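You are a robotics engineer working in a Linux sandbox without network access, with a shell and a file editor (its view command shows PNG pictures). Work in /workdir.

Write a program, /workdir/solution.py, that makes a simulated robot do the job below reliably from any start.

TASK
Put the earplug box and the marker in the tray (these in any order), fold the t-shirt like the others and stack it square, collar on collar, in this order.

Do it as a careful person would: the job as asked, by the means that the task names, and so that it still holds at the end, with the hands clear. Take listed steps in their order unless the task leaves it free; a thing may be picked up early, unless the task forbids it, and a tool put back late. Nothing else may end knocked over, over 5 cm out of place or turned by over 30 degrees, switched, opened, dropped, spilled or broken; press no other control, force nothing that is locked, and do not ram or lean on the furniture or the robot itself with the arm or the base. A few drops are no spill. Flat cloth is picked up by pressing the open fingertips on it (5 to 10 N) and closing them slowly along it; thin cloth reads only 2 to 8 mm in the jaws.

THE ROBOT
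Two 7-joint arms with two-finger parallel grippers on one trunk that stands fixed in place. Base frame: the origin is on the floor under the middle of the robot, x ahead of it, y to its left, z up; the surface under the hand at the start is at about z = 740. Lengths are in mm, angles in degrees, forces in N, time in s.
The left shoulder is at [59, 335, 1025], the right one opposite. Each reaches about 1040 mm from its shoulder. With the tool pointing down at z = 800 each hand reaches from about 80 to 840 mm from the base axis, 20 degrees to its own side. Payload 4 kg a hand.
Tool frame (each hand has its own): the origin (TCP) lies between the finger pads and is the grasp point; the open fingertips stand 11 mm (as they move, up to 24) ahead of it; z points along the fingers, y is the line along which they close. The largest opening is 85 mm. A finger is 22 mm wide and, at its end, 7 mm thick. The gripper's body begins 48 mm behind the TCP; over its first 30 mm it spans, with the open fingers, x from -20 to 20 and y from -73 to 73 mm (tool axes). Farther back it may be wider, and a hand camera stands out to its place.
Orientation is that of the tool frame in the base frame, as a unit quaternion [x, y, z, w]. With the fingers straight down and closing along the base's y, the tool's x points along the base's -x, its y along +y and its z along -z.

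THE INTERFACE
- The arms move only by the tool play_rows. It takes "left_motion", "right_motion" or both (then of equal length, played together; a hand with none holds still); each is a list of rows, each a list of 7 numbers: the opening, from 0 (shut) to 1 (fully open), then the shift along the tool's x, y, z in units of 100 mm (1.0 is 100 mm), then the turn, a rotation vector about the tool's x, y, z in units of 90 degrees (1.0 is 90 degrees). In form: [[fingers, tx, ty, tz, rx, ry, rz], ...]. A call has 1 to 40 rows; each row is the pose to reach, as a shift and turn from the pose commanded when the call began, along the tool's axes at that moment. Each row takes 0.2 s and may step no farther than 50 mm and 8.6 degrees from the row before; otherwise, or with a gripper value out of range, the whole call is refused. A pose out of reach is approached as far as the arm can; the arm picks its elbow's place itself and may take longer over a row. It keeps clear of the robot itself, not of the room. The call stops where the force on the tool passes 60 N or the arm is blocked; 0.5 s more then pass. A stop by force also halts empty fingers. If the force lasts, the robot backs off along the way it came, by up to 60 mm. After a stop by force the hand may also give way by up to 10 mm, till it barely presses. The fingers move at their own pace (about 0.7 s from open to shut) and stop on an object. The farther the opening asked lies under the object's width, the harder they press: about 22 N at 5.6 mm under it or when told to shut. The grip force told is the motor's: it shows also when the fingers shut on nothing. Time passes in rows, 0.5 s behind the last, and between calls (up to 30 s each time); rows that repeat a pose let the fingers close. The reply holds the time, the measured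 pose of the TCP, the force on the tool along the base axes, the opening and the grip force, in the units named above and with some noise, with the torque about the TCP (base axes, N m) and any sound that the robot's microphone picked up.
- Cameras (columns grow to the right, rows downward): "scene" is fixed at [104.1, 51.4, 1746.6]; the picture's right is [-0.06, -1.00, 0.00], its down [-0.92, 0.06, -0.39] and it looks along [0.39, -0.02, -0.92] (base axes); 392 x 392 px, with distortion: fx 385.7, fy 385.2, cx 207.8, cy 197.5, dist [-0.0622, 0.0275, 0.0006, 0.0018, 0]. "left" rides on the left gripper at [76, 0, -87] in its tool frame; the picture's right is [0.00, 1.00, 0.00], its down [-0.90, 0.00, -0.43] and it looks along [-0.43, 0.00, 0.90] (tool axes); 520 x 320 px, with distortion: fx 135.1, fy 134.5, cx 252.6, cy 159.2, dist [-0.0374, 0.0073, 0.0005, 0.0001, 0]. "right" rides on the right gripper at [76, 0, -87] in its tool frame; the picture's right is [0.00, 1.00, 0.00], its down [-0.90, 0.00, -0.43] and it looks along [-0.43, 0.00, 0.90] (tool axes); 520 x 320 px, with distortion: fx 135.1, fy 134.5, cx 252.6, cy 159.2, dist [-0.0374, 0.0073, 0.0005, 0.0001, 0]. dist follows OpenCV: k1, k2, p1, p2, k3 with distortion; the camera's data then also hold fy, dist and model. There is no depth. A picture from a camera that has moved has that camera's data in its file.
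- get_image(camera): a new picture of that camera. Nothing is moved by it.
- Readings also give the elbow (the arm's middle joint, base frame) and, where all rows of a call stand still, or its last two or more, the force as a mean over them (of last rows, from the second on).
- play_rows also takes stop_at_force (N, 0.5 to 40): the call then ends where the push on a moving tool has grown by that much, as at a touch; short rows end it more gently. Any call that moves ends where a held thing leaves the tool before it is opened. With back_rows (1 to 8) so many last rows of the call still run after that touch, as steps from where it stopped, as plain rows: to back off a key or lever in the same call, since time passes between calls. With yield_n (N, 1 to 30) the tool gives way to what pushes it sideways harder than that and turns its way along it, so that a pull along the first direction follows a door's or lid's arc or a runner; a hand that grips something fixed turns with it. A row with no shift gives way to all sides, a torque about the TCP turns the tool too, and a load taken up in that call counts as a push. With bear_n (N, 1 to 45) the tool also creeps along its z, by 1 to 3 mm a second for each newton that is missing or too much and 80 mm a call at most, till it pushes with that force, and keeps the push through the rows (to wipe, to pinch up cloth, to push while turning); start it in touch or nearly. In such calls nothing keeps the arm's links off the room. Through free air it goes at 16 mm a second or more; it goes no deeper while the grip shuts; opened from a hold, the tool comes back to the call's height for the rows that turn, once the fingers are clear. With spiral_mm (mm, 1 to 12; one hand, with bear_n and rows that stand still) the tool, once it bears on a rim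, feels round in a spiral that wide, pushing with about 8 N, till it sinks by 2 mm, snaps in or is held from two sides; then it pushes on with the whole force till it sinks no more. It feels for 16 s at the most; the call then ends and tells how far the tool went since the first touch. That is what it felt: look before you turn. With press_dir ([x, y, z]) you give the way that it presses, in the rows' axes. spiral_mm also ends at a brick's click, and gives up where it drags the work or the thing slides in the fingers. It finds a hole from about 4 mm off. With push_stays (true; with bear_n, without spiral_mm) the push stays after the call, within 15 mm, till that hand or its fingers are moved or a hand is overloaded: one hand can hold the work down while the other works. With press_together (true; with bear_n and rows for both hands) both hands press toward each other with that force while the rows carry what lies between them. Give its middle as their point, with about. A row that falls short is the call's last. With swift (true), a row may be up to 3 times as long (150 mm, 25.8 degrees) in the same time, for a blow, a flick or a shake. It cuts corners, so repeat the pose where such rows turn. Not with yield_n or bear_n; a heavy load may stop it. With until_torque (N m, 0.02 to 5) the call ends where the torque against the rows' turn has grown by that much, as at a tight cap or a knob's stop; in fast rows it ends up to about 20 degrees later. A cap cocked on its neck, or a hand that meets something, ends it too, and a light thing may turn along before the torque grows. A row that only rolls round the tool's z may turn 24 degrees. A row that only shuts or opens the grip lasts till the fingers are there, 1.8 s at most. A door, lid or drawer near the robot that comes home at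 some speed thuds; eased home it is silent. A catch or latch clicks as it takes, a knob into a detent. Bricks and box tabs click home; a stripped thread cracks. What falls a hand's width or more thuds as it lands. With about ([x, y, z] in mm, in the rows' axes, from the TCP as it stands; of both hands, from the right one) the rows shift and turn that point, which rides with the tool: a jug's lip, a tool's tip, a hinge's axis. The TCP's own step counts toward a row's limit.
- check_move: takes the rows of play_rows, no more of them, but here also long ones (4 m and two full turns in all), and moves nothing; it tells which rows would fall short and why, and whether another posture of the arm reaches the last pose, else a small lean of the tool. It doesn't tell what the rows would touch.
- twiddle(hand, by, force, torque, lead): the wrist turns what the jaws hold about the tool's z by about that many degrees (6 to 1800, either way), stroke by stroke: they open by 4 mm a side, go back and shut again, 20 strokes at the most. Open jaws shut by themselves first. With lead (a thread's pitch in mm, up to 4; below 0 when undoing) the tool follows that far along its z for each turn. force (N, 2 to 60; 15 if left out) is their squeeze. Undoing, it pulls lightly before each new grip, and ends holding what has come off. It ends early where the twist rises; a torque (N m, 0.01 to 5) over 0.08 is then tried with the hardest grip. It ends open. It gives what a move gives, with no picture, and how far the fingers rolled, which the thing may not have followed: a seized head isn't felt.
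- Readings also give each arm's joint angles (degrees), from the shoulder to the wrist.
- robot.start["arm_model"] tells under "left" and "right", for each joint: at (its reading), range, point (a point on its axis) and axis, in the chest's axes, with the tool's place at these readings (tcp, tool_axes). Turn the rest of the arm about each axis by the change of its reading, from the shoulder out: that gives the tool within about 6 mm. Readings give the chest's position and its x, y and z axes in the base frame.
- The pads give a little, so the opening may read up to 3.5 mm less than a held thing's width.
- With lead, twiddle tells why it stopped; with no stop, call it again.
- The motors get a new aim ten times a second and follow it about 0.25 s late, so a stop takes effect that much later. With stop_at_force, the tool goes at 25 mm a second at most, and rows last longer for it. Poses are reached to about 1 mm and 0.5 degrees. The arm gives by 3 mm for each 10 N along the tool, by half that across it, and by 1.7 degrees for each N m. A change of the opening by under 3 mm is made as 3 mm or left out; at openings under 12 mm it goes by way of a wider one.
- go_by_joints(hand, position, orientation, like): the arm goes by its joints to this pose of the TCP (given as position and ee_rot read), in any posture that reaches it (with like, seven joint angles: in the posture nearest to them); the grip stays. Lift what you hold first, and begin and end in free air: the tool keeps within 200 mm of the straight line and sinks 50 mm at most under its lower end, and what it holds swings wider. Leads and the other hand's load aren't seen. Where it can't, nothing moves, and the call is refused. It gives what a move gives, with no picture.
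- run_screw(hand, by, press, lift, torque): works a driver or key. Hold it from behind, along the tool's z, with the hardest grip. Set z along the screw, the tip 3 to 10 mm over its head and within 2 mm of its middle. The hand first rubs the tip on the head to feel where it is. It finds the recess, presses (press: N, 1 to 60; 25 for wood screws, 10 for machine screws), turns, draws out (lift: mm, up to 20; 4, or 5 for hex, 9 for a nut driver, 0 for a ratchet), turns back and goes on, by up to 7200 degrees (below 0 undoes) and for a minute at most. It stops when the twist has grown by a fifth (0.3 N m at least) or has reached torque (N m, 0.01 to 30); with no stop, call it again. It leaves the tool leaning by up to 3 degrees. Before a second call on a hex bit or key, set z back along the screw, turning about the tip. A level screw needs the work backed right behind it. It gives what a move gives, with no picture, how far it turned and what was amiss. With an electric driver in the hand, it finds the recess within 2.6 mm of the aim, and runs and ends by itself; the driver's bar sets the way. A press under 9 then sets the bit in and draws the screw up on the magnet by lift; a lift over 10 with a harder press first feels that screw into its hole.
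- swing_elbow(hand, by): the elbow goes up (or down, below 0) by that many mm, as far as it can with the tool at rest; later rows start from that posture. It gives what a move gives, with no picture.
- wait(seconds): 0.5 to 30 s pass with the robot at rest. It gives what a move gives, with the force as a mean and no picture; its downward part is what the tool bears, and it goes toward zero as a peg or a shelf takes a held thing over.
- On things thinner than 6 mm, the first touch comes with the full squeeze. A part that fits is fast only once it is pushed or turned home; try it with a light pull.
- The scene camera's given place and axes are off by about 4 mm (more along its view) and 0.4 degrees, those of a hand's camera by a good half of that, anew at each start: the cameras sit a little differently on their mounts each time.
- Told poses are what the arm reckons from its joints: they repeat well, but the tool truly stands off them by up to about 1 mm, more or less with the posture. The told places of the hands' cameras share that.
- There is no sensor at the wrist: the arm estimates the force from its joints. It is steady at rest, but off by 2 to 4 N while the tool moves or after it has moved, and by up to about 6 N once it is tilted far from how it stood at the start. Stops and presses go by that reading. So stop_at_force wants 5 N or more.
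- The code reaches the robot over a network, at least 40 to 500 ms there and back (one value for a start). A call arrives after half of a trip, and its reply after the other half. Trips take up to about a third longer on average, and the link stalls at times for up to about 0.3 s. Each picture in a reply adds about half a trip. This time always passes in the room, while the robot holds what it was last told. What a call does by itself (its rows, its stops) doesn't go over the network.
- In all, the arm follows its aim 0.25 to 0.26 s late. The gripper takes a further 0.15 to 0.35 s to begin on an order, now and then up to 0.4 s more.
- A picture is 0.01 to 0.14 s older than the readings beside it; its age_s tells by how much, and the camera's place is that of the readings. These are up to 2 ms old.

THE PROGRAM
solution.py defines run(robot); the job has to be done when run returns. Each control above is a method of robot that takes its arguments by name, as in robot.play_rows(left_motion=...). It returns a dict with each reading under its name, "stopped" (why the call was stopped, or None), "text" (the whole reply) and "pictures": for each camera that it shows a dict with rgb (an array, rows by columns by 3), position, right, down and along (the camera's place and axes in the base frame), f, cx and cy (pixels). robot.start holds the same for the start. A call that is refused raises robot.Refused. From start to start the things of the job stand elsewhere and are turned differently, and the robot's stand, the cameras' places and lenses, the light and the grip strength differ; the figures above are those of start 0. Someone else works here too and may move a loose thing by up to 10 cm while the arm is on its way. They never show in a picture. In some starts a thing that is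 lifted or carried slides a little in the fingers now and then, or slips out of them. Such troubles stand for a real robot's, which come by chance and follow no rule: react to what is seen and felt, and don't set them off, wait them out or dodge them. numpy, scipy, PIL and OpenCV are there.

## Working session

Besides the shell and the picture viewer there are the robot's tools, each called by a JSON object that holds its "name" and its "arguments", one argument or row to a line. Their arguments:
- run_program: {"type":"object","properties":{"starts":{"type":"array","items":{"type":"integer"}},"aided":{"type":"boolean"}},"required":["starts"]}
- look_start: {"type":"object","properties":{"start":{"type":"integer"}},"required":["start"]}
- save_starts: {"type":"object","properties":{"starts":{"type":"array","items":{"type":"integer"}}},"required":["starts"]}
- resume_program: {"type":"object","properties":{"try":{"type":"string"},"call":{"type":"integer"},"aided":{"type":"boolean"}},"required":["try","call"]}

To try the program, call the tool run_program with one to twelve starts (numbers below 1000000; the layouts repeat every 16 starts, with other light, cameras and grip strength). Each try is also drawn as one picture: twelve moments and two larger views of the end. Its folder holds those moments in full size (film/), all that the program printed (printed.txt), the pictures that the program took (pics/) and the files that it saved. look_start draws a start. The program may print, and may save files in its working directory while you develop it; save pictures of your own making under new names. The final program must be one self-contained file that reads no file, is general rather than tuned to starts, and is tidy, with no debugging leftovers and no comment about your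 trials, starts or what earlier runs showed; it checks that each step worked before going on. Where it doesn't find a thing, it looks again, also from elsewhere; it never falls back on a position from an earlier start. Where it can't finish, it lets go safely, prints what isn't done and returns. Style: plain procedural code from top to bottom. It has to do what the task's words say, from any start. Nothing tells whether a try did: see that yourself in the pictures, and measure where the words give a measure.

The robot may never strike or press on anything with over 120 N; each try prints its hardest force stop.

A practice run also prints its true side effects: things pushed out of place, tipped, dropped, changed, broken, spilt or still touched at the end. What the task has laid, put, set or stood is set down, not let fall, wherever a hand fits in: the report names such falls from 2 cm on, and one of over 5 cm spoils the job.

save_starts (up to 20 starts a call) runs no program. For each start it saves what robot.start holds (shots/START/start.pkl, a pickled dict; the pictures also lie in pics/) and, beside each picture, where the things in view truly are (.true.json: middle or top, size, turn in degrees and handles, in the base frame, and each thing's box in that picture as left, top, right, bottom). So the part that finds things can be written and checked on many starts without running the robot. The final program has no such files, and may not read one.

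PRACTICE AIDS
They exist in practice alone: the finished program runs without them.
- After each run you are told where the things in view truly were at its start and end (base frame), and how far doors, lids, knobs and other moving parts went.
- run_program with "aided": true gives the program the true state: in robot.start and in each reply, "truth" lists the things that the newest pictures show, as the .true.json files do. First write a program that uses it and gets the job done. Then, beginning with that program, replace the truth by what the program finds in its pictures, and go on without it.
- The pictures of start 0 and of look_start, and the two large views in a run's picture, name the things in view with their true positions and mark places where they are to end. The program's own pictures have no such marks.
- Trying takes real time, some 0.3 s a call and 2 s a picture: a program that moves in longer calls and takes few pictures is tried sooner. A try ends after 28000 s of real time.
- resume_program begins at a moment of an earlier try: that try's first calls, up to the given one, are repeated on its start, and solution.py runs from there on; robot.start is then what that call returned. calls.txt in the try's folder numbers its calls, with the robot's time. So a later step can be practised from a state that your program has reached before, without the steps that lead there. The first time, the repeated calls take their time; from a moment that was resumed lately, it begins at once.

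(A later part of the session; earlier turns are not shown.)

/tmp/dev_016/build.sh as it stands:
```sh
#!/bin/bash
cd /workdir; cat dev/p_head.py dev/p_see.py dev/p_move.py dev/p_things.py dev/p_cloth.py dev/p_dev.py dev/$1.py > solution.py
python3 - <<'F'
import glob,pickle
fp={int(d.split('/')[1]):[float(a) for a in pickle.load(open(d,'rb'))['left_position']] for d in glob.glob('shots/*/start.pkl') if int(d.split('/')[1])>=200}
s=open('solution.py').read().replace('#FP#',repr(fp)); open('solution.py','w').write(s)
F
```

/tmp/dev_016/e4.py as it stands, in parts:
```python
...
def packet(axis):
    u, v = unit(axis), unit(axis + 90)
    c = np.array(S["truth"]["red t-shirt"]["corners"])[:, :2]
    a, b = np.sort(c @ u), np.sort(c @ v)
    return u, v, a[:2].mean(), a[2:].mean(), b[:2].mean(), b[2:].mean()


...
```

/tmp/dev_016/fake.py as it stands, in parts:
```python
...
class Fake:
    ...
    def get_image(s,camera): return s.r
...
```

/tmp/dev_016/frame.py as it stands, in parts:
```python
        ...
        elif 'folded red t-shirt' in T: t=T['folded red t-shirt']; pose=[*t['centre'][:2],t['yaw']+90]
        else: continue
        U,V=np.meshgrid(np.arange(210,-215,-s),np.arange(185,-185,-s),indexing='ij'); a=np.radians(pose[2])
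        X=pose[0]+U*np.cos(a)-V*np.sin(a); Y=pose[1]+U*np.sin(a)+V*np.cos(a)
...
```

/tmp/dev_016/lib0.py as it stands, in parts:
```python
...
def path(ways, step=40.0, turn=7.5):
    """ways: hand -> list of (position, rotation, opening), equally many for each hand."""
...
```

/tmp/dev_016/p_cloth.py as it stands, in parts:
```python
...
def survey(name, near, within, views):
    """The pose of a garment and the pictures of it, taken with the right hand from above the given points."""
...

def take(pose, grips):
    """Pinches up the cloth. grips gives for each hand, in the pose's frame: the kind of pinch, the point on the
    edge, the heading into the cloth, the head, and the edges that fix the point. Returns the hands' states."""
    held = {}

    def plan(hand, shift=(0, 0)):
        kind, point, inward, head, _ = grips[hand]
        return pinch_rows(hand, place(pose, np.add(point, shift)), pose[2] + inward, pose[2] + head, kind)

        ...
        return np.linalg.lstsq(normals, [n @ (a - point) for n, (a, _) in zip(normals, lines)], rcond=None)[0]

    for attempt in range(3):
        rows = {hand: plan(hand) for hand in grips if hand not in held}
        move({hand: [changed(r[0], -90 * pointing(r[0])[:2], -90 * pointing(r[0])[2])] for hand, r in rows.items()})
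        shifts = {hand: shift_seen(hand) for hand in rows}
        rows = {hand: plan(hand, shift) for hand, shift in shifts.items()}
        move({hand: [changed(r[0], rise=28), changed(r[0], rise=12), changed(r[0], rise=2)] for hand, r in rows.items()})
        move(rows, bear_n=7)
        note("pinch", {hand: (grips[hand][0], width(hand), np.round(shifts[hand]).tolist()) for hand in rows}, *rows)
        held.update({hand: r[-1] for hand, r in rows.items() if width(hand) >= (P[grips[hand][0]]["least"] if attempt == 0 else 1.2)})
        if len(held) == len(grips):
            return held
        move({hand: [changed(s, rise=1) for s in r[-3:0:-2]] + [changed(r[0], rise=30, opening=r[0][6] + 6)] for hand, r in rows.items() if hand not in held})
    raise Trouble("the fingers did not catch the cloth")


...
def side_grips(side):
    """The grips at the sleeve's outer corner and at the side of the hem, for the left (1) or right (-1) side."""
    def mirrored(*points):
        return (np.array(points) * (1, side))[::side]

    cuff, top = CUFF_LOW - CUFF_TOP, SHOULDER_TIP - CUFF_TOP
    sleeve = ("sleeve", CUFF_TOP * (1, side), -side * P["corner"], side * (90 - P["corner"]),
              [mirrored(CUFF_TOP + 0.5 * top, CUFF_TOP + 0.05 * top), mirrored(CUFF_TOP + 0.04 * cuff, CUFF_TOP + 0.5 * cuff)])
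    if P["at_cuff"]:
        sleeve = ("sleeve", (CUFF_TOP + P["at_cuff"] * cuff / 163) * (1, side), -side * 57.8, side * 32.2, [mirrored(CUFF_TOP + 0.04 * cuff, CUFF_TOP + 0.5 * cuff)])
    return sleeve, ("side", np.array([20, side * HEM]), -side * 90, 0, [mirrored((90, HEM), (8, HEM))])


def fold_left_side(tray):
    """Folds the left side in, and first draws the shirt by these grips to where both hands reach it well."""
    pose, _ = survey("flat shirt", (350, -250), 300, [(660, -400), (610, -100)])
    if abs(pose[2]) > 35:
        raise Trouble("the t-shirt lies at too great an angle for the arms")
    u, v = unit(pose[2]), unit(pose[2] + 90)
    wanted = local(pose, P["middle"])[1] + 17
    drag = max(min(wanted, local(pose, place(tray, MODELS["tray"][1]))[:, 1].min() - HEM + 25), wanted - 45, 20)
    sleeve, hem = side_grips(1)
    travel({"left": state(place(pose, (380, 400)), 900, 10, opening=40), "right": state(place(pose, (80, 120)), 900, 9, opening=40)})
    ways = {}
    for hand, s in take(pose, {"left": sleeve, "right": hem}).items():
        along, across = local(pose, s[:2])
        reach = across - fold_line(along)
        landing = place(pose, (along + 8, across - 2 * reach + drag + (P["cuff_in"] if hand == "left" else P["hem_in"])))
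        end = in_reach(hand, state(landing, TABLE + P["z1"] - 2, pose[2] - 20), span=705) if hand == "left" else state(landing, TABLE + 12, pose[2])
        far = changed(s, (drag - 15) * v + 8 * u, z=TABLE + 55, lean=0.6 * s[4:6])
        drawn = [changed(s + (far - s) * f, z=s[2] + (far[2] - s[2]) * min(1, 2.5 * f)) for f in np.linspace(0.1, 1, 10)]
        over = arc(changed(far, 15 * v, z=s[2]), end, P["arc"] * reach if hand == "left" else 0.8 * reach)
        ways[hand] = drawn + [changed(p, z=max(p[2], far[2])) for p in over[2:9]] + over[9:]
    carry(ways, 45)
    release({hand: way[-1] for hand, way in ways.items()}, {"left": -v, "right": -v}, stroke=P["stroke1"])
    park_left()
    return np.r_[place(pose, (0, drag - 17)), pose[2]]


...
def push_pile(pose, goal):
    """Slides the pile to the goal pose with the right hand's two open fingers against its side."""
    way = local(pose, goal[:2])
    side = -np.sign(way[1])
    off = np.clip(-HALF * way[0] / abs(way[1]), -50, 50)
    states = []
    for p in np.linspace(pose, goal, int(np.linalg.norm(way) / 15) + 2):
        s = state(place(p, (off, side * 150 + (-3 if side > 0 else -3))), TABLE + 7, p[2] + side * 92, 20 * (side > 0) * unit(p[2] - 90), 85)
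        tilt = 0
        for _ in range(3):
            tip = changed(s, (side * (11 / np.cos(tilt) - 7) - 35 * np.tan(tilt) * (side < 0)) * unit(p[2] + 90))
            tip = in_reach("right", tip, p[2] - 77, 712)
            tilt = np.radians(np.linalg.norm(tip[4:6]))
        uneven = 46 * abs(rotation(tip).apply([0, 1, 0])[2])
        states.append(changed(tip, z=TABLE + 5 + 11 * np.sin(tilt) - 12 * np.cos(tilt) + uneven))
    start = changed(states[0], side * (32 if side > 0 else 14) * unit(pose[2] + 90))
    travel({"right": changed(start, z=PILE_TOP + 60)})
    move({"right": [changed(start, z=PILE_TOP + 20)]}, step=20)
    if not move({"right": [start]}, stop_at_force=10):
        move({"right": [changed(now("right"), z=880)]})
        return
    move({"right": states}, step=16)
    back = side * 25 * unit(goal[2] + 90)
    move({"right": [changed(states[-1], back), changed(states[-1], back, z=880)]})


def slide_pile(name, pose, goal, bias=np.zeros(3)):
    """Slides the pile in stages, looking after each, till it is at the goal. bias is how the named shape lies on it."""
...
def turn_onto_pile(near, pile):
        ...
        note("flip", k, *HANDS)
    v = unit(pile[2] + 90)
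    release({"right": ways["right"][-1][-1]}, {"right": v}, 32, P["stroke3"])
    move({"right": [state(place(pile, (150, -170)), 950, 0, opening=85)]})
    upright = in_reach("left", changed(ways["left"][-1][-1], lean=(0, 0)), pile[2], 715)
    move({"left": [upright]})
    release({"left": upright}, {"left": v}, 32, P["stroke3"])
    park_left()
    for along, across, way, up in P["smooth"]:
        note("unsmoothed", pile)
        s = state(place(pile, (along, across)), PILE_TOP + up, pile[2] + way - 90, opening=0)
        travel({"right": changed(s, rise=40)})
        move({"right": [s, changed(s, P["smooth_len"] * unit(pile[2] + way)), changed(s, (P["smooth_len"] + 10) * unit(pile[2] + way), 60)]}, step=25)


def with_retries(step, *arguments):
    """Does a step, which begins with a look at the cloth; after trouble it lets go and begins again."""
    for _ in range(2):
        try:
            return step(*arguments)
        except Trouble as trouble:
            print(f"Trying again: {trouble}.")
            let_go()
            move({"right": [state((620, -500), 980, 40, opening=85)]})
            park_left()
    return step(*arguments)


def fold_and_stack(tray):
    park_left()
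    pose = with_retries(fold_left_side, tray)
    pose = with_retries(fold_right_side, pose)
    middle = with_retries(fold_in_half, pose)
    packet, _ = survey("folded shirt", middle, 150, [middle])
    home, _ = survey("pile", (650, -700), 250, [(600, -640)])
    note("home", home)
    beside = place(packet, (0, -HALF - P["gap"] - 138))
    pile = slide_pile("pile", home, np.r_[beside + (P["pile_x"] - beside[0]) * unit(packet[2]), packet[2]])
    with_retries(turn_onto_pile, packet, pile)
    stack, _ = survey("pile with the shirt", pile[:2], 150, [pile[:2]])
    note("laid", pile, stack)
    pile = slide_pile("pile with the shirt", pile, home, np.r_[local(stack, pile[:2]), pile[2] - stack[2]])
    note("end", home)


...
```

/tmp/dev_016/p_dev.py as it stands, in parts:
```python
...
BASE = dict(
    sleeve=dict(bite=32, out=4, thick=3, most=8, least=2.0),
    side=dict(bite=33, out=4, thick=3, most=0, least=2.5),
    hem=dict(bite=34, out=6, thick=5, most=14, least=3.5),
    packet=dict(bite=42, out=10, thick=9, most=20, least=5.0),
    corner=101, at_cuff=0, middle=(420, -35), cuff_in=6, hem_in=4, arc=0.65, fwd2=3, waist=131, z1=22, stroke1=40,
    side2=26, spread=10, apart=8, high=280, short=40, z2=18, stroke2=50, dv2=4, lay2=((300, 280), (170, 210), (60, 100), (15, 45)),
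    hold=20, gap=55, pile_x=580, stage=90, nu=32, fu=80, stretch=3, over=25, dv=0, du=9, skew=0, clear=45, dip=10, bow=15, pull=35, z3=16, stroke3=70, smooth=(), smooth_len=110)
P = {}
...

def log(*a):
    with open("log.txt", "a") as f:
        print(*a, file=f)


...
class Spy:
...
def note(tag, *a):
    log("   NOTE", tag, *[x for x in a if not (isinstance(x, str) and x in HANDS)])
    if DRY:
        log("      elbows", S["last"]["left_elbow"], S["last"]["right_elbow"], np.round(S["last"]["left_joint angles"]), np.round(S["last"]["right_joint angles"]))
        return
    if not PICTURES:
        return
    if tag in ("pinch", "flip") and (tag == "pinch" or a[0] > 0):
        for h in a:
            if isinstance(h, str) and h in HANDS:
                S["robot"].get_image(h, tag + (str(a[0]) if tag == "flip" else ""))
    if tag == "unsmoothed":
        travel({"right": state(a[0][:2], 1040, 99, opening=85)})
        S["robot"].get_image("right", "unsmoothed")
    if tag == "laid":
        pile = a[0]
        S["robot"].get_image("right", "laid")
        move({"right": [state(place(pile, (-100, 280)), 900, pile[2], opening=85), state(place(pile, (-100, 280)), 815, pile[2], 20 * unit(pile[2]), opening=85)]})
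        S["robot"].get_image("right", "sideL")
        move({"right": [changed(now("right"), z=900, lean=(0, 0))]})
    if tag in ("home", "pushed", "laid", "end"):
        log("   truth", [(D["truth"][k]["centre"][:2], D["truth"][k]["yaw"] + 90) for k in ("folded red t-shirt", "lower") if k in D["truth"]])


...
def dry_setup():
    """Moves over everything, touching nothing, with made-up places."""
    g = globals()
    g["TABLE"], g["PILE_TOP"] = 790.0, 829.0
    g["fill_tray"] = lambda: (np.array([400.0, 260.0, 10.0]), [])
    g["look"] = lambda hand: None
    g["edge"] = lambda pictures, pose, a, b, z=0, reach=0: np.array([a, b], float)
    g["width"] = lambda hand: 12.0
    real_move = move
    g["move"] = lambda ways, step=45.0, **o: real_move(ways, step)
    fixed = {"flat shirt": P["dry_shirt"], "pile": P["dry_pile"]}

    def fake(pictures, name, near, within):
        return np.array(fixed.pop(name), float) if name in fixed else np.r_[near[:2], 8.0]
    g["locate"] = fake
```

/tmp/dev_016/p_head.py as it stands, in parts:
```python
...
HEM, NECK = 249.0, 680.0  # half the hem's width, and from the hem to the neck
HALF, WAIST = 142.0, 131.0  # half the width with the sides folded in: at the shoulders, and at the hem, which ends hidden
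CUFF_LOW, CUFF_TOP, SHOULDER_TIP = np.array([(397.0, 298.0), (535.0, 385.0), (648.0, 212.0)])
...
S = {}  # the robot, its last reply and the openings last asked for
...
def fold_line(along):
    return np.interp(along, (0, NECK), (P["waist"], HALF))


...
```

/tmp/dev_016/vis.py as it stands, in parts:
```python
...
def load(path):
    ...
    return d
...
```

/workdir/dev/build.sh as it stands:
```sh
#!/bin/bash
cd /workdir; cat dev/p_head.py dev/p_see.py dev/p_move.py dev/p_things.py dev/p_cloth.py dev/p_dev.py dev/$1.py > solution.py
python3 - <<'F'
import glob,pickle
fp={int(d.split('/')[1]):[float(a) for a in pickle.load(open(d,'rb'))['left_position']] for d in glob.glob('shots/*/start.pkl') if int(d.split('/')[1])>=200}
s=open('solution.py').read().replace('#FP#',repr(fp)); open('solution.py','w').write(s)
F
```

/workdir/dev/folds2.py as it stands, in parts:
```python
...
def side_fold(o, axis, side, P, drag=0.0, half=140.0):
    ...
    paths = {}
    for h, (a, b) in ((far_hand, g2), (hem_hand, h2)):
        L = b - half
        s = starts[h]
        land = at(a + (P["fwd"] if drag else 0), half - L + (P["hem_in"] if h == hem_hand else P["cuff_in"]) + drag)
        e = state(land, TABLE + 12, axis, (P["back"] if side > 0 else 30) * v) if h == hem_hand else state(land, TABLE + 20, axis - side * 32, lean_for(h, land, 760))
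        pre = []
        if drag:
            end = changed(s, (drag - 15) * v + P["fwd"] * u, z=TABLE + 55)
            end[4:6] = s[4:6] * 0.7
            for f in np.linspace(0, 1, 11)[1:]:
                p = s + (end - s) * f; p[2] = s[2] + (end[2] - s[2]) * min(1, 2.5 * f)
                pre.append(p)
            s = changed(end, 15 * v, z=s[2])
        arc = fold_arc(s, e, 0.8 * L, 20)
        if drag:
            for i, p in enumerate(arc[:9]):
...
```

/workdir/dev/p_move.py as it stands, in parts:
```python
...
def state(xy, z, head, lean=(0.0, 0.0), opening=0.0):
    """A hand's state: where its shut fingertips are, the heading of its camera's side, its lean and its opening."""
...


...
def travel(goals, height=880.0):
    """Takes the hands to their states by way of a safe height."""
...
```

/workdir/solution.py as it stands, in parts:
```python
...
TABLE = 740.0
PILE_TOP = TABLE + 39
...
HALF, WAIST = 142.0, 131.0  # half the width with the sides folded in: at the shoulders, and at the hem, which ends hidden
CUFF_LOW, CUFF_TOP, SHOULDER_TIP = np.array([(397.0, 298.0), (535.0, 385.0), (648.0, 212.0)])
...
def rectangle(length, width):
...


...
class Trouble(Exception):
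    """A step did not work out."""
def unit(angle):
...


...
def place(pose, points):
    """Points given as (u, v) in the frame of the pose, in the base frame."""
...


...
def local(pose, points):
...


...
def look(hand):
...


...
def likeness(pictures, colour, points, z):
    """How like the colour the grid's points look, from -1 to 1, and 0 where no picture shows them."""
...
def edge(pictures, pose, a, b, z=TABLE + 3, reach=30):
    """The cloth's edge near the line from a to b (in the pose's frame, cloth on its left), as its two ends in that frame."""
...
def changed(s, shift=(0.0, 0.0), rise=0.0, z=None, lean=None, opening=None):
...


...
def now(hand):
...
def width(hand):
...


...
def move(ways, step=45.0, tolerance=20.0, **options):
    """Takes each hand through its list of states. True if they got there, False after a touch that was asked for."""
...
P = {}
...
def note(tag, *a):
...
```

```bash
cd /workdir; python3 - <<'F'
def sub(f,a,b):
    s=open(f).read(); assert s.count(a)==1,(f,a,s.count(a)); open(f,'w').write(s.replace(a,b))
f='dev/p_cloth.py'
sub(f,'''        move(rows, bear_n=7)
        note("pinch", {hand: (grips[hand][0], width(hand), np.round(shifts[hand]).tolist()) for hand in rows}, *rows)
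        held.update({hand: r[-1] for hand, r in rows.items() if width(hand) >= (P[grips[hand][0]]["least"] if attempt == 0 else 1.2)})
''','''        move(rows, tolerance=np.inf, bear_n=7)
        for hand, r in rows.items():
            if np.linalg.norm(now(hand)[:2] - r[-1][:2]) > 10:  # a finger has caught on the table's edge
                move({hand: [changed(now(hand), rise=5)]}, tolerance=np.inf)
            if width(hand) >= (P[grips[hand][0]]["least"] if attempt == 0 else 1.2) and (grips[hand][0] != "packet" or drawn_in(hand)):
                held[hand] = r[-1]
        note("pinch", {hand: (grips[hand][0], width(hand), np.round(shifts[hand]).tolist(), hand in held) for hand in rows}, *rows)
''')
sub(f,'''def take(pose, grips):''','''def drawn_in(hand):
    """Whether the pinch has drawn in all the layers, so that no cloth is left lying on the right of the fingers."""
    here = now(hand)
    beside = place((*here[:2], here[3]), [[(12, -20), (17, -21), (22, -22)]])
    return likeness([look(hand)], "red", beside, TABLE + 5).mean() < 0.3


def take(pose, grips):''')
sub(f,'''    if P["at_cuff"]:
        sleeve = ("sleeve", (CUFF_TOP + P["at_cuff"] * cuff / 163) * (1, side), -side * 57.8, side * 32.2, [mirrored(CUFF_TOP + 0.04 * cuff, CUFF_TOP + 0.5 * cuff)])
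''','')
sub(f,'landing = place(pose, (along + 8, across','landing = place(pose, (along + P["fwd"], across')
sub(f,'(drag - 15) * v + 8 * u','(drag - 15) * v + P["fwd"] * u')
sub(f,'(off, side * 150 + (-3 if side > 0 else -3))), TABLE + 7, p[2] + side * 92,','(off, side * 150 - 3)), TABLE + 7, p[2] + side * 91 - 1,')
s=open(f).read()
a,b=s.index('    for along, across, way, up in P["smooth"]'),s.index('def with_retries')
s=s[:a]+'''

def lettering(pictures, pose, z):
    """The middle of the lettering on a folded shirt's front, in the pose's frame."""
    grid = np.dstack(np.meshgrid(np.arange(-130.0, 101, 2), np.arange(-100.0, 101, 2)))
    pale = likeness(pictures, "red", place(pose, grid), z) < 0
    return grid[pale].mean(axis=0) if pale.mean() > 0.02 else None


def lies_square(pictures, pile, mark):
    """Whether the laid shirt keeps to the pile's edges and shows its lettering where the one under it has it."""
    corners = rectangle(2 * 182, 2 * HALF)
    try:
        lines = [(edge(pictures, pile, a, b, PILE_TOP + 12), np.array([a, b])) for a, b in (((140, HALF), (-160, HALF)), ((-182, 120), (-182, -120)), ((-160, -HALF), (140, -HALF)), ((160, -40), (160, 40)))]
    except Trouble:
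        return False
    own = lettering(pictures, pile, PILE_TOP + 30)
    note("square", [(seen - wanted).sum(axis=1).round().tolist() for seen, wanted in lines], mark, own)
    return all(abs(seen - wanted).max() < 25 for seen, wanted in lines) and (mark is None or own is not None and abs(own - mark).max() < 25)


'''+s[b:]
open(f,'w').write(s)
sub(f,'    corners = rectangle(2 * 182, 2 * HALF)\n','')
sub(f,'''    home, _ = survey("pile", (650, -700), 250, [(600, -640)])
    note("home", home)
    beside = place(packet, (0, -HALF - P["gap"] - 138))
    pile = slide_pile("pile", home, np.r_[beside + (P["pile_x"] - beside[0]) * unit(packet[2]), packet[2]])
    with_retries(turn_onto_pile, packet, pile)
    stack, _ = survey("pile with the shirt", pile[:2], 150, [pile[:2]])
    note("laid", pile, stack)
    pile = slide_pile("pile with the shirt", pile, home, np.r_[local(stack, pile[:2]), pile[2] - stack[2]])
    note("end", home)
''','''    home, pictures = survey("pile", (650, -700), 250, [(600, -640)])
    mark = lettering(pictures, home, PILE_TOP)
    note("home", home)
    beside = place(home, (0, local(home, place(packet, [(-180, -HALF), (150, -HALF)]))[:, 1].min() - P["gap"] - 138))
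    pile = slide_pile("pile", home, np.r_[beside + (np.clip(beside[0], *P["pile_x"]) - beside[0]) * unit(home[2]), home[2]])
    with_retries(turn_onto_pile, packet, pile)
    stack, pictures = survey("pile with the shirt", pile[:2], 150, [pile[:2]])
    square = lies_square(pictures, pile, mark)
    note("laid", pile, stack)
    slide_pile("pile with the shirt", pile, np.r_[place(home, (0, -6)), home[2]], np.r_[local(stack, pile[:2]), pile[2] - stack[2]])
    note("end", home)
    if not square:
        raise Trouble("the t-shirt does not lie square on the pile")
''')
F
dev/build.sh v2; cat > /tmp/t.py <<'F'
import sys,glob,re; sys.path.insert(0,'/workdir/dev'); sys.path.insert(0,'/workdir')
import solution as M
from vis import *
np.set_printoptions(precision=1,suppress=True)
M.note=lambda *a: print('   ',*a[1:])
for d in sorted(glob.glob('/workdir/runs/01[46]_*')):
    log=open(d+'/log.txt').read()
    out=[]
    for h in 'lr':
      hand={'l':'left','r':'right'}[h]
      for m in re.finditer(r"\| %s (\[.*?\]).*\n   NOTE pinch \{'%s': \('packet', ([\d.]+).*\n#\d+ (\S+)"%(h,hand),log):
        s=eval(m[1]); p=load(f'{d}/{m[3]}.png')
        out.append((h,M.likeness([p],'red',M.place((s[0],s[1],s[3]),[[(12,-20),(17,-21),(22,-22)]]),745).round(1).tolist()))
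    print(d[14:],out)
    m=re.search(r'#\d+ (\S+) .*\n   locate pile (\[.*?\]).*\n   NOTE home',log)
    n=re.search(r'#\d+ (\S+) .*\n   locate pile with.*\n   NOTE laid \[(.*?)\]',log)
    if m and n:
        mark=M.lettering([load(f'{d}/{m[1]}.png')],np.array(eval(m[2])),779)
        print('       ',M.lies_square([load(f'{d}/{n[1]}.png')],np.array(n[2].split(),float),mark))
F
python3 /tmp/t.py
```

```text
014_start1 [('l', [[0.0, -1.0, -1.0]]), ('l', [[0.0, -1.0, -1.0]]), ('r', [[0.0, -1.0, -1.0]]), ('r', [[0.0, -1.0, -1.0]])]
014_start10 [('l', [[0.0, -0.4000000059604645, -0.30000001192092896]]), ('l', [[0.0, 0.4000000059604645, 0.8999999761581421]]), ('r', [[0.0, 0.0, -1.0]]), ('r', [[0.0, 0.0, -1.0]])]
014_start11 []
014_start12 []
014_start13 [('l', [[0.0, 0.0, -1.0]]), ('l', [[0.0, -1.0, -1.0]]), ('r', [[0.0, -1.0, -1.0]]), ('r', [[0.0, -1.0, -1.0]])]
014_start14 [('l', [[0.0, -1.0, -1.0]]), ('l', [[0.0, -1.0, -1.0]]), ('r', [[0.0, -1.0, -1.0]]), ('r', [[0.0, -1.0, -1.0]])]
014_start3 [('l', [[0.0, -1.0, -1.0]]), ('l', [[0.0, -1.0, -1.0]]), ('r', [[0.0, 0.0, -1.0]]), ('r', [[0.0, 0.0, -1.0]])]
014_start4 [('l', [[0.0, -1.0, -1.0]]), ('l', [[0.0, 0.0, 1.0]]), ('r', [[0.0, -1.0, -1.0]]), ('r', [[0.0, -1.0, -1.0]])]
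014_start5 [('l', [[0.0, -1.0, -1.0]]), ('l', [[0.0, -1.0, -1.0]]), ('r', [[0.0, -1.0, -1.0]]), ('r', [[0.0, -1.0, -1.0]])]
014_start7 [('l', [[0.0, -1.0, -0.5]]), ('l', [[0.0, 0.8999999761581421, 1.0]]), ('r', [[0.0, 0.0, -1.0]])]
014_start8 [('l', [[0.0, -1.0, -1.0]]), ('l', [[0.0, -1.0, -1.0]]), ('r', [[0.0, -1.0, -1.0]]), ('r', [[0.0, -1.0, -1.0]])]
014_start9 [('l', [[0.0, -1.0, -1.0]])]
016_start200 []
016_start201 [('l', [[0.0, -1.0, -1.0]]), ('r', [[0.0, 0.0, -1.0]])]
    [[-2.0, -10.0], [23.0, -31.0], [16.0, 14.0], [-4.0, 5.0]] [-35.    0.5] [-34.  -18.5]
        False
016_start202 [('l', [[0.0, -1.0, -1.0]]), ('r', [[0.0, -1.0, -1.0]])]
    [[12.0, 17.0], [-0.0, -15.0], [24.0, 14.0], [2.0, -4.0]] [-35.6   1.8] [-39.1  17.6]
        True
016_start203 [('l', [[-1.0, -1.0, -1.0]]), ('r', [[-1.0, -1.0, -1.0]])]
    [[-0.0, -9.0], [6.0, -6.0], [6.0, 16.0], [0.0, -4.0]] [-35.4   0.6] [-34.1   4.7]
        True
016_start204 [('l', [[0.0, -1.0, -1.0]]), ('r', [[0.0, -1.0, -1.0]])]
    [[-3.0, 10.0], [-10.0, 8.0], [21.0, 14.0], [-6.0, -10.0]] [-36.1   0.8] [-100.8   37.4]
        False
016_start205 [('l', [[0.0, 0.0, -1.0]]), ('r', [[0.0, -1.0, -1.0]])]
    [[-5.0, -5.0], [15.0, -21.0], [16.0, 9.0], [-10.0, 9.0]] [-35.4   1. ] [-38.4 -17. ]
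        True
016_start206 [('l', [[0.0, -1.0, -1.0]]), ('r', [[0.0, -1.0, -1.0]])]
    [[-4.0, 10.0], [3.0, -10.0], [14.0, 17.0], [-6.0, -3.0]] [-35.5   0.2] [-39.7  13.4]
        True
016_start207 [('l', [[0.0, -1.0, -1.0]]), ('r', [[0.0, -1.0, -1.0]])]
    [[1.0, 2.0], [-0.0, -11.0], [2.0, 6.0], [4.0, -7.0]] [-37.6   2.8] [-41.1  14.3]
        True
016_start208 [('l', [[0.0, -1.0, -1.0]]), ('r', [[0.0, -1.0, -1.0]])]
    [[14.0, -2.0], [7.0, -6.0], [17.0, 13.0], [12.0, -1.0]] [-36.6   0.2] [-35.3  16.4]
        True
016_start210 [('l', [[0.0, 0.0, -1.0]]), ('r', [[0.0, -1.0, -1.0]])]
    [[20.0, 8.0], [1.0, 4.0], [18.0, 13.0], [17.0, -1.0]] [-36.6   0.1] [-33.9  18.2]
        True
016_start211 [('l', [[-1.0, -1.0, -1.0]]), ('r', [[1.0, 1.0, 1.0]])]
        False
016_start214 [('l', [[0.0, -1.0, -1.0]]), ('r', [[0.0, -1.0, -1.0]])]
    [[-6.0, 3.0], [15.0, -8.0], [14.0, 13.0], [-4.0, -9.0]] [-35.5   1. ] [-38.2  -1. ]
        True
```

```bash
cd /workdir; python3 - <<'F'
def sub(f,a,b):
    s=open(f).read(); assert s.count(a)==1,(f,a,s.count(a)); open(f,'w').write(s.replace(a,b))
sub('dev/p_cloth.py','(grips[hand][0] != "packet" or drawn_in(hand))','((hand, grips[hand][0]) != ("right", "packet") or drawn_in(hand))')
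sub('dev/p_head.py','HALF, WAIST = 142.0, 131.0','HALF, WAIST = 145.0, 134.0')
sub('dev/p_head.py','(P["waist"], HALF)','(WAIST, HALF)')
f='dev/p_dev.py'
sub(f,'sleeve=dict(bite=32, out=4, thick=3, most=8, least=2.0)','sleeve=dict(bite=34, out=4, thick=3, most=8, least=1.8)')
sub(f,'hem=dict(bite=34, out=6,','hem=dict(bite=34, out=5,')
sub(f,'corner=101, at_cuff=0,','corner=101, fwd=14,')
sub(f,'arc=0.65, fwd2=3, waist=131,','arc=0.6, fwd2=3,')
sub(f,'gap=55, pile_x=580','gap=50, pile_x=(572, 605)')
sub(f,'dv=0, du=9, skew=0,','dv=-8, du=10, skew=7,')
sub(f,'z3=16, stroke3=70, smooth=(), smooth_len=110)','z3=12, stroke3=70)')
sub(f,'''    if tag == "unsmoothed":
        travel({"right": state(a[0][:2], 1040, 99, opening=85)})
        S["robot"].get_image("right", "unsmoothed")
''','')
sub(f,'''        S["robot"].get_image("right", "laid")
        move({"right": [state(place(pile, (-100, 280)), 900, pile[2], opening=85), state(place(pile, (-100, 280)), 815, pile[2], 20 * unit(pile[2]), opening=85)]})
        S["robot"].get_image("right", "sideL")
        move({"right": [changed(now("right"), z=900, lean=(0, 0))]})
''','''        S["robot"].get_image("right", "laid")
''')
sub(f,'''    if tag in ("pinch", "flip") and (tag == "pinch" or a[0] > 0):''','''    if tag in ("pinch", "flip") and (tag == "pinch" or a[0] > 1):''')
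sub(f,'def log(*a):','np.set_printoptions(precision=1, suppress=True)\n\n\ndef log(*a):')
sub('dev/frame.py','''        else: continue
''','''        else:
            q=re.findall(r'NOTE (?:pushed \\[.*?\\]|home) \\[(.*?)\\]',log[:log.index(os.path.basename(f)[:-4])])
            if not q: continue
            pose=[float(a) for a in q[-1].split()]
''')
F
cat > dev/v3.py <<'F'
DRY, PICTURES = 0, 1
VARIANTS = {
 304: dict(z3=9), 305: dict(z3=9), 306: dict(z3=9),
 307: dict(dv=-14, skew=14), 308: dict(dv=-14, skew=14), 309: dict(dv=-14, skew=14),
 310: dict(over=32, nu=45), 311: dict(over=32, nu=45),
}
F
cat dev/fake.py | head -60; cat dev/v_dry.py
```

```text
"""kinematics-free stand-in: checks row limits and runs through the code"""
import sys,pickle,json,runpy,numpy as np,os
from scipy.spatial.transform import Rotation as Rot
class Refused(Exception): pass
class Fake:
    Refused=Refused
    def __init__(s,i):
        s.start=pickle.load(open(f'/workdir/shots/{i}/start.pkl','rb')); s.r=dict(s.start); s.r['text']=''; s.r['stopped']=None
    def play_rows(s,**k):
        s.r=dict(s.r)
        for h in ('left','right'):
            if h+'_motion' not in k: continue
            m=np.array(k[h+'_motion']); assert len(m)<=40
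            q=np.vstack([np.zeros(7),m]); R=Rot.from_rotvec(q[:,4:]*np.pi/2)
            assert np.linalg.norm(np.diff(q[:,1:4],axis=0),axis=1).max()<=.5,'step'
            assert np.degrees((R[:-1].inv()*R[1:]).magnitude()).max()<=8.6,'turn'
            R0=Rot.from_quat(s.r[h+'_ee_rot'])
            s.r[h+'_position']=(s.r[h+'_position']+R0.apply(m[-1,1:4]*100)).tolist(); s.r[h+'_ee_rot']=(R0*R[-1]).as_quat().tolist()
            s.r[h+'_gripper_width']=max(3,m[-1,0]*85)
        s.r['time_s']+=.2*len(m)+.7
        return s.r
    def swing_elbow(s,**k): return s.r
    def get_image(s,camera): return s.r
os.makedirs('/tmp/fake',exist_ok=True); os.chdir('/tmp/fake')
for i in sys.argv[1:]:
    if os.path.exists('log.txt'): os.remove('log.txt')
    f=Fake(int(i)); runpy.run_path('/workdir/solution.py')['run'](f) if 0 else None
    g={}; exec(compile(open('/workdir/solution.py').read(),'solution.py','exec'),g); g['run'](f)
    print(i,f.r['time_s'],open('log.txt').read()[-700:] if 'Traceback' in open('log.txt').read() else '')
DRY, PICTURES = 1, 0
BASE.update(dry_shirt=(331, -280, 9), dry_pile=(712, -740, 2))
VARIANTS = {17: dict(packet=dict(most=26), hem=dict(most=22), dry_pile=(610, -660, 13)), 33: dict(dry_shirt=(381, -280, 9), dry_pile=(708, -731, 5)), 49: dict(dry_shirt=(331, -230, 9), dry_pile=(690, -750, 8), side2=60, apart=14),
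            65: dict(high=340, middle=(420, -30), dry_pile=(614, -730, 14)), 81: dict(at_cuff=45, packet=dict(most=14))}
```

{"name": "save_starts", "arguments": {
  "starts": [300,301,302,303,304,305,306,307,308,309,310,311]
}}

```text
shots/300: start.pkl, pics/000_scene.true.json, pics/000_right.true.json, pics/000_left.true.json
shots/301: start.pkl, pics/000_scene.true.json, pics/000_right.true.json, pics/000_left.true.json
shots/302: start.pkl, pics/000_scene.true.json, pics/000_right.true.json, pics/000_left.true.json
shots/303: start.pkl, pics/000_scene.true.json, pics/000_right.true.json, pics/000_left.true.json
shots/304: start.pkl, pics/000_scene.true.json, pics/000_right.true.json, pics/000_left.true.json
shots/305: start.pkl, pics/000_scene.true.json, pics/000_right.true.json, pics/000_left.true.json
shots/306: start.pkl, pics/000_scene.true.json, pics/000_right.true.json, pics/000_left.true.json
shots/307: start.pkl, pics/000_scene.true.json, pics/000_right.true.json, pics/000_left.true.json
shots/308: start.pkl, pics/000_scene.true.json, pics/000_right.true.json, pics/000_left.true.json
shots/309: start.pkl, pics/000_scene.true.json, pics/000_right.true.json, pics/000_left.true.json
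shots/310: start.pkl, pics/000_scene.true.json, pics/000_right.true.json, pics/000_left.true.json
shots/311: start.pkl, pics/000_scene.true.json, pics/000_right.true.json, pics/000_left.true.json
```

```bash
cd /workdir; sed -i 's/    g\["edge"\] = lambda/    g["likeness"] = lambda pictures, colour, points, z: -np.ones(points.shape[:2])\n    g["edge"] = lambda/; s/g\["move"\] = lambda ways, step=45.0, \*\*o: real_move(ways, step)/g["move"] = lambda ways, step=45.0, tolerance=20.0, **o: real_move(ways, step, tolerance)/' dev/p_dev.py; dev/build.sh v_dry && python3 dev/fake.py 1 2; cat > /tmp/ft.py <<'F'
import sys,re; sys.argv=['x']
exec(open('/workdir/dev/fake.py').read().split("for i in sys.argv")[0])
g={}; exec(compile(open('/workdir/solution.py').read(),'solution.py','exec'),g)
f=Fake(300); g['S'].update(robot=f,last=f.start,opening={'left':85,'right':85})
W={'tray':np.array([400,260,20.]),'marker':np.array([480,90,-30.]),'earplug box':np.array([370,100,50.])}
g['look']=lambda h:None; g['locate']=lambda p,n,near,w:W[n].copy(); g['likeness']=lambda p,c,pts,z:-np.ones(pts.shape[:2]); g['width']=lambda h:50
real=g['set_in_tray']; rm=g['move']
def mv(w,*a,**k): print(np.round(w['left'][-1]),k); return rm(w,*a,**k)
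g['move']=mv
def s(name,*a): real(name,*a); W[name]=np.array([400,260,20.])+np.r_[(-20 if name=='marker' else 20)*g['unit'](110),0]
g['set_in_tray']=s
print(g['fill_tray']())
F
python3 /tmp/ft.py; dev/build.sh v3; grep -c . solution.py
```

```text
Done.
1 230.80000000000013 
Done.
2 231.0000000000001 
[ 480.  150. 1030. -180.    0.    0.   85.] {}
[480.  90. 880. -30.   0.   0.  36.] {}
[480.  90. 815. -30.   0.   0.  36.] {'step': 35}
[480.  90. 785. -30.   0.   0.  36.] {}
[480.  90. 744. -30.   0.   0.  36.] {'stop_at_force': 8}
[480.  90. 744. -30.   0.   0.   0.] {}
[480.  90. 786. -30.   0.   0.   0.] {'step': 20}
[ 445.  276.  786. -160.    0.    0.    0.] {'step': 35}
[ 393.  279.  786. -160.    0.    0.    0.] {'step': 25}
[ 393.  279.  748. -160.    0.    0.    0.] {'stop_at_force': 7}
[ 393.  279.  748. -160.    0.    0.   59.] {}
[ 393.  279.  850. -160.    0.    0.   59.] {'step': 30}
[ 480.  150. 1030. -180.    0.    0.   85.] {}
[370. 100. 880. -40.   0.   0.  73.] {}
[370. 100. 815. -40.   0.   0.  73.] {'step': 35}
[370. 100. 785. -40.   0.   0.  73.] {}
[370. 100. 744. -40.   0.   0.  73.] {'stop_at_force': 8}
[370. 100. 744. -40.   0.   0.   0.] {}
[370. 100. 786. -40.   0.   0.   0.] {'step': 20}
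[384. 305. 786. -70.   0.   0.   0.] {'step': 35}
[394. 278. 786. -70.   0.   0.   0.] {'step': 25}
[394. 278. 748. -70.   0.   0.   0.] {'stop_at_force': 7}
[394. 278. 748. -70.   0.   0.  59.] {}
[394. 278. 850. -70.   0.   0.  59.] {'step': 30}
[ 480.  150. 1030. -180.    0.    0.   85.] {}
(array([400., 260.,  20.]), [])
822
```

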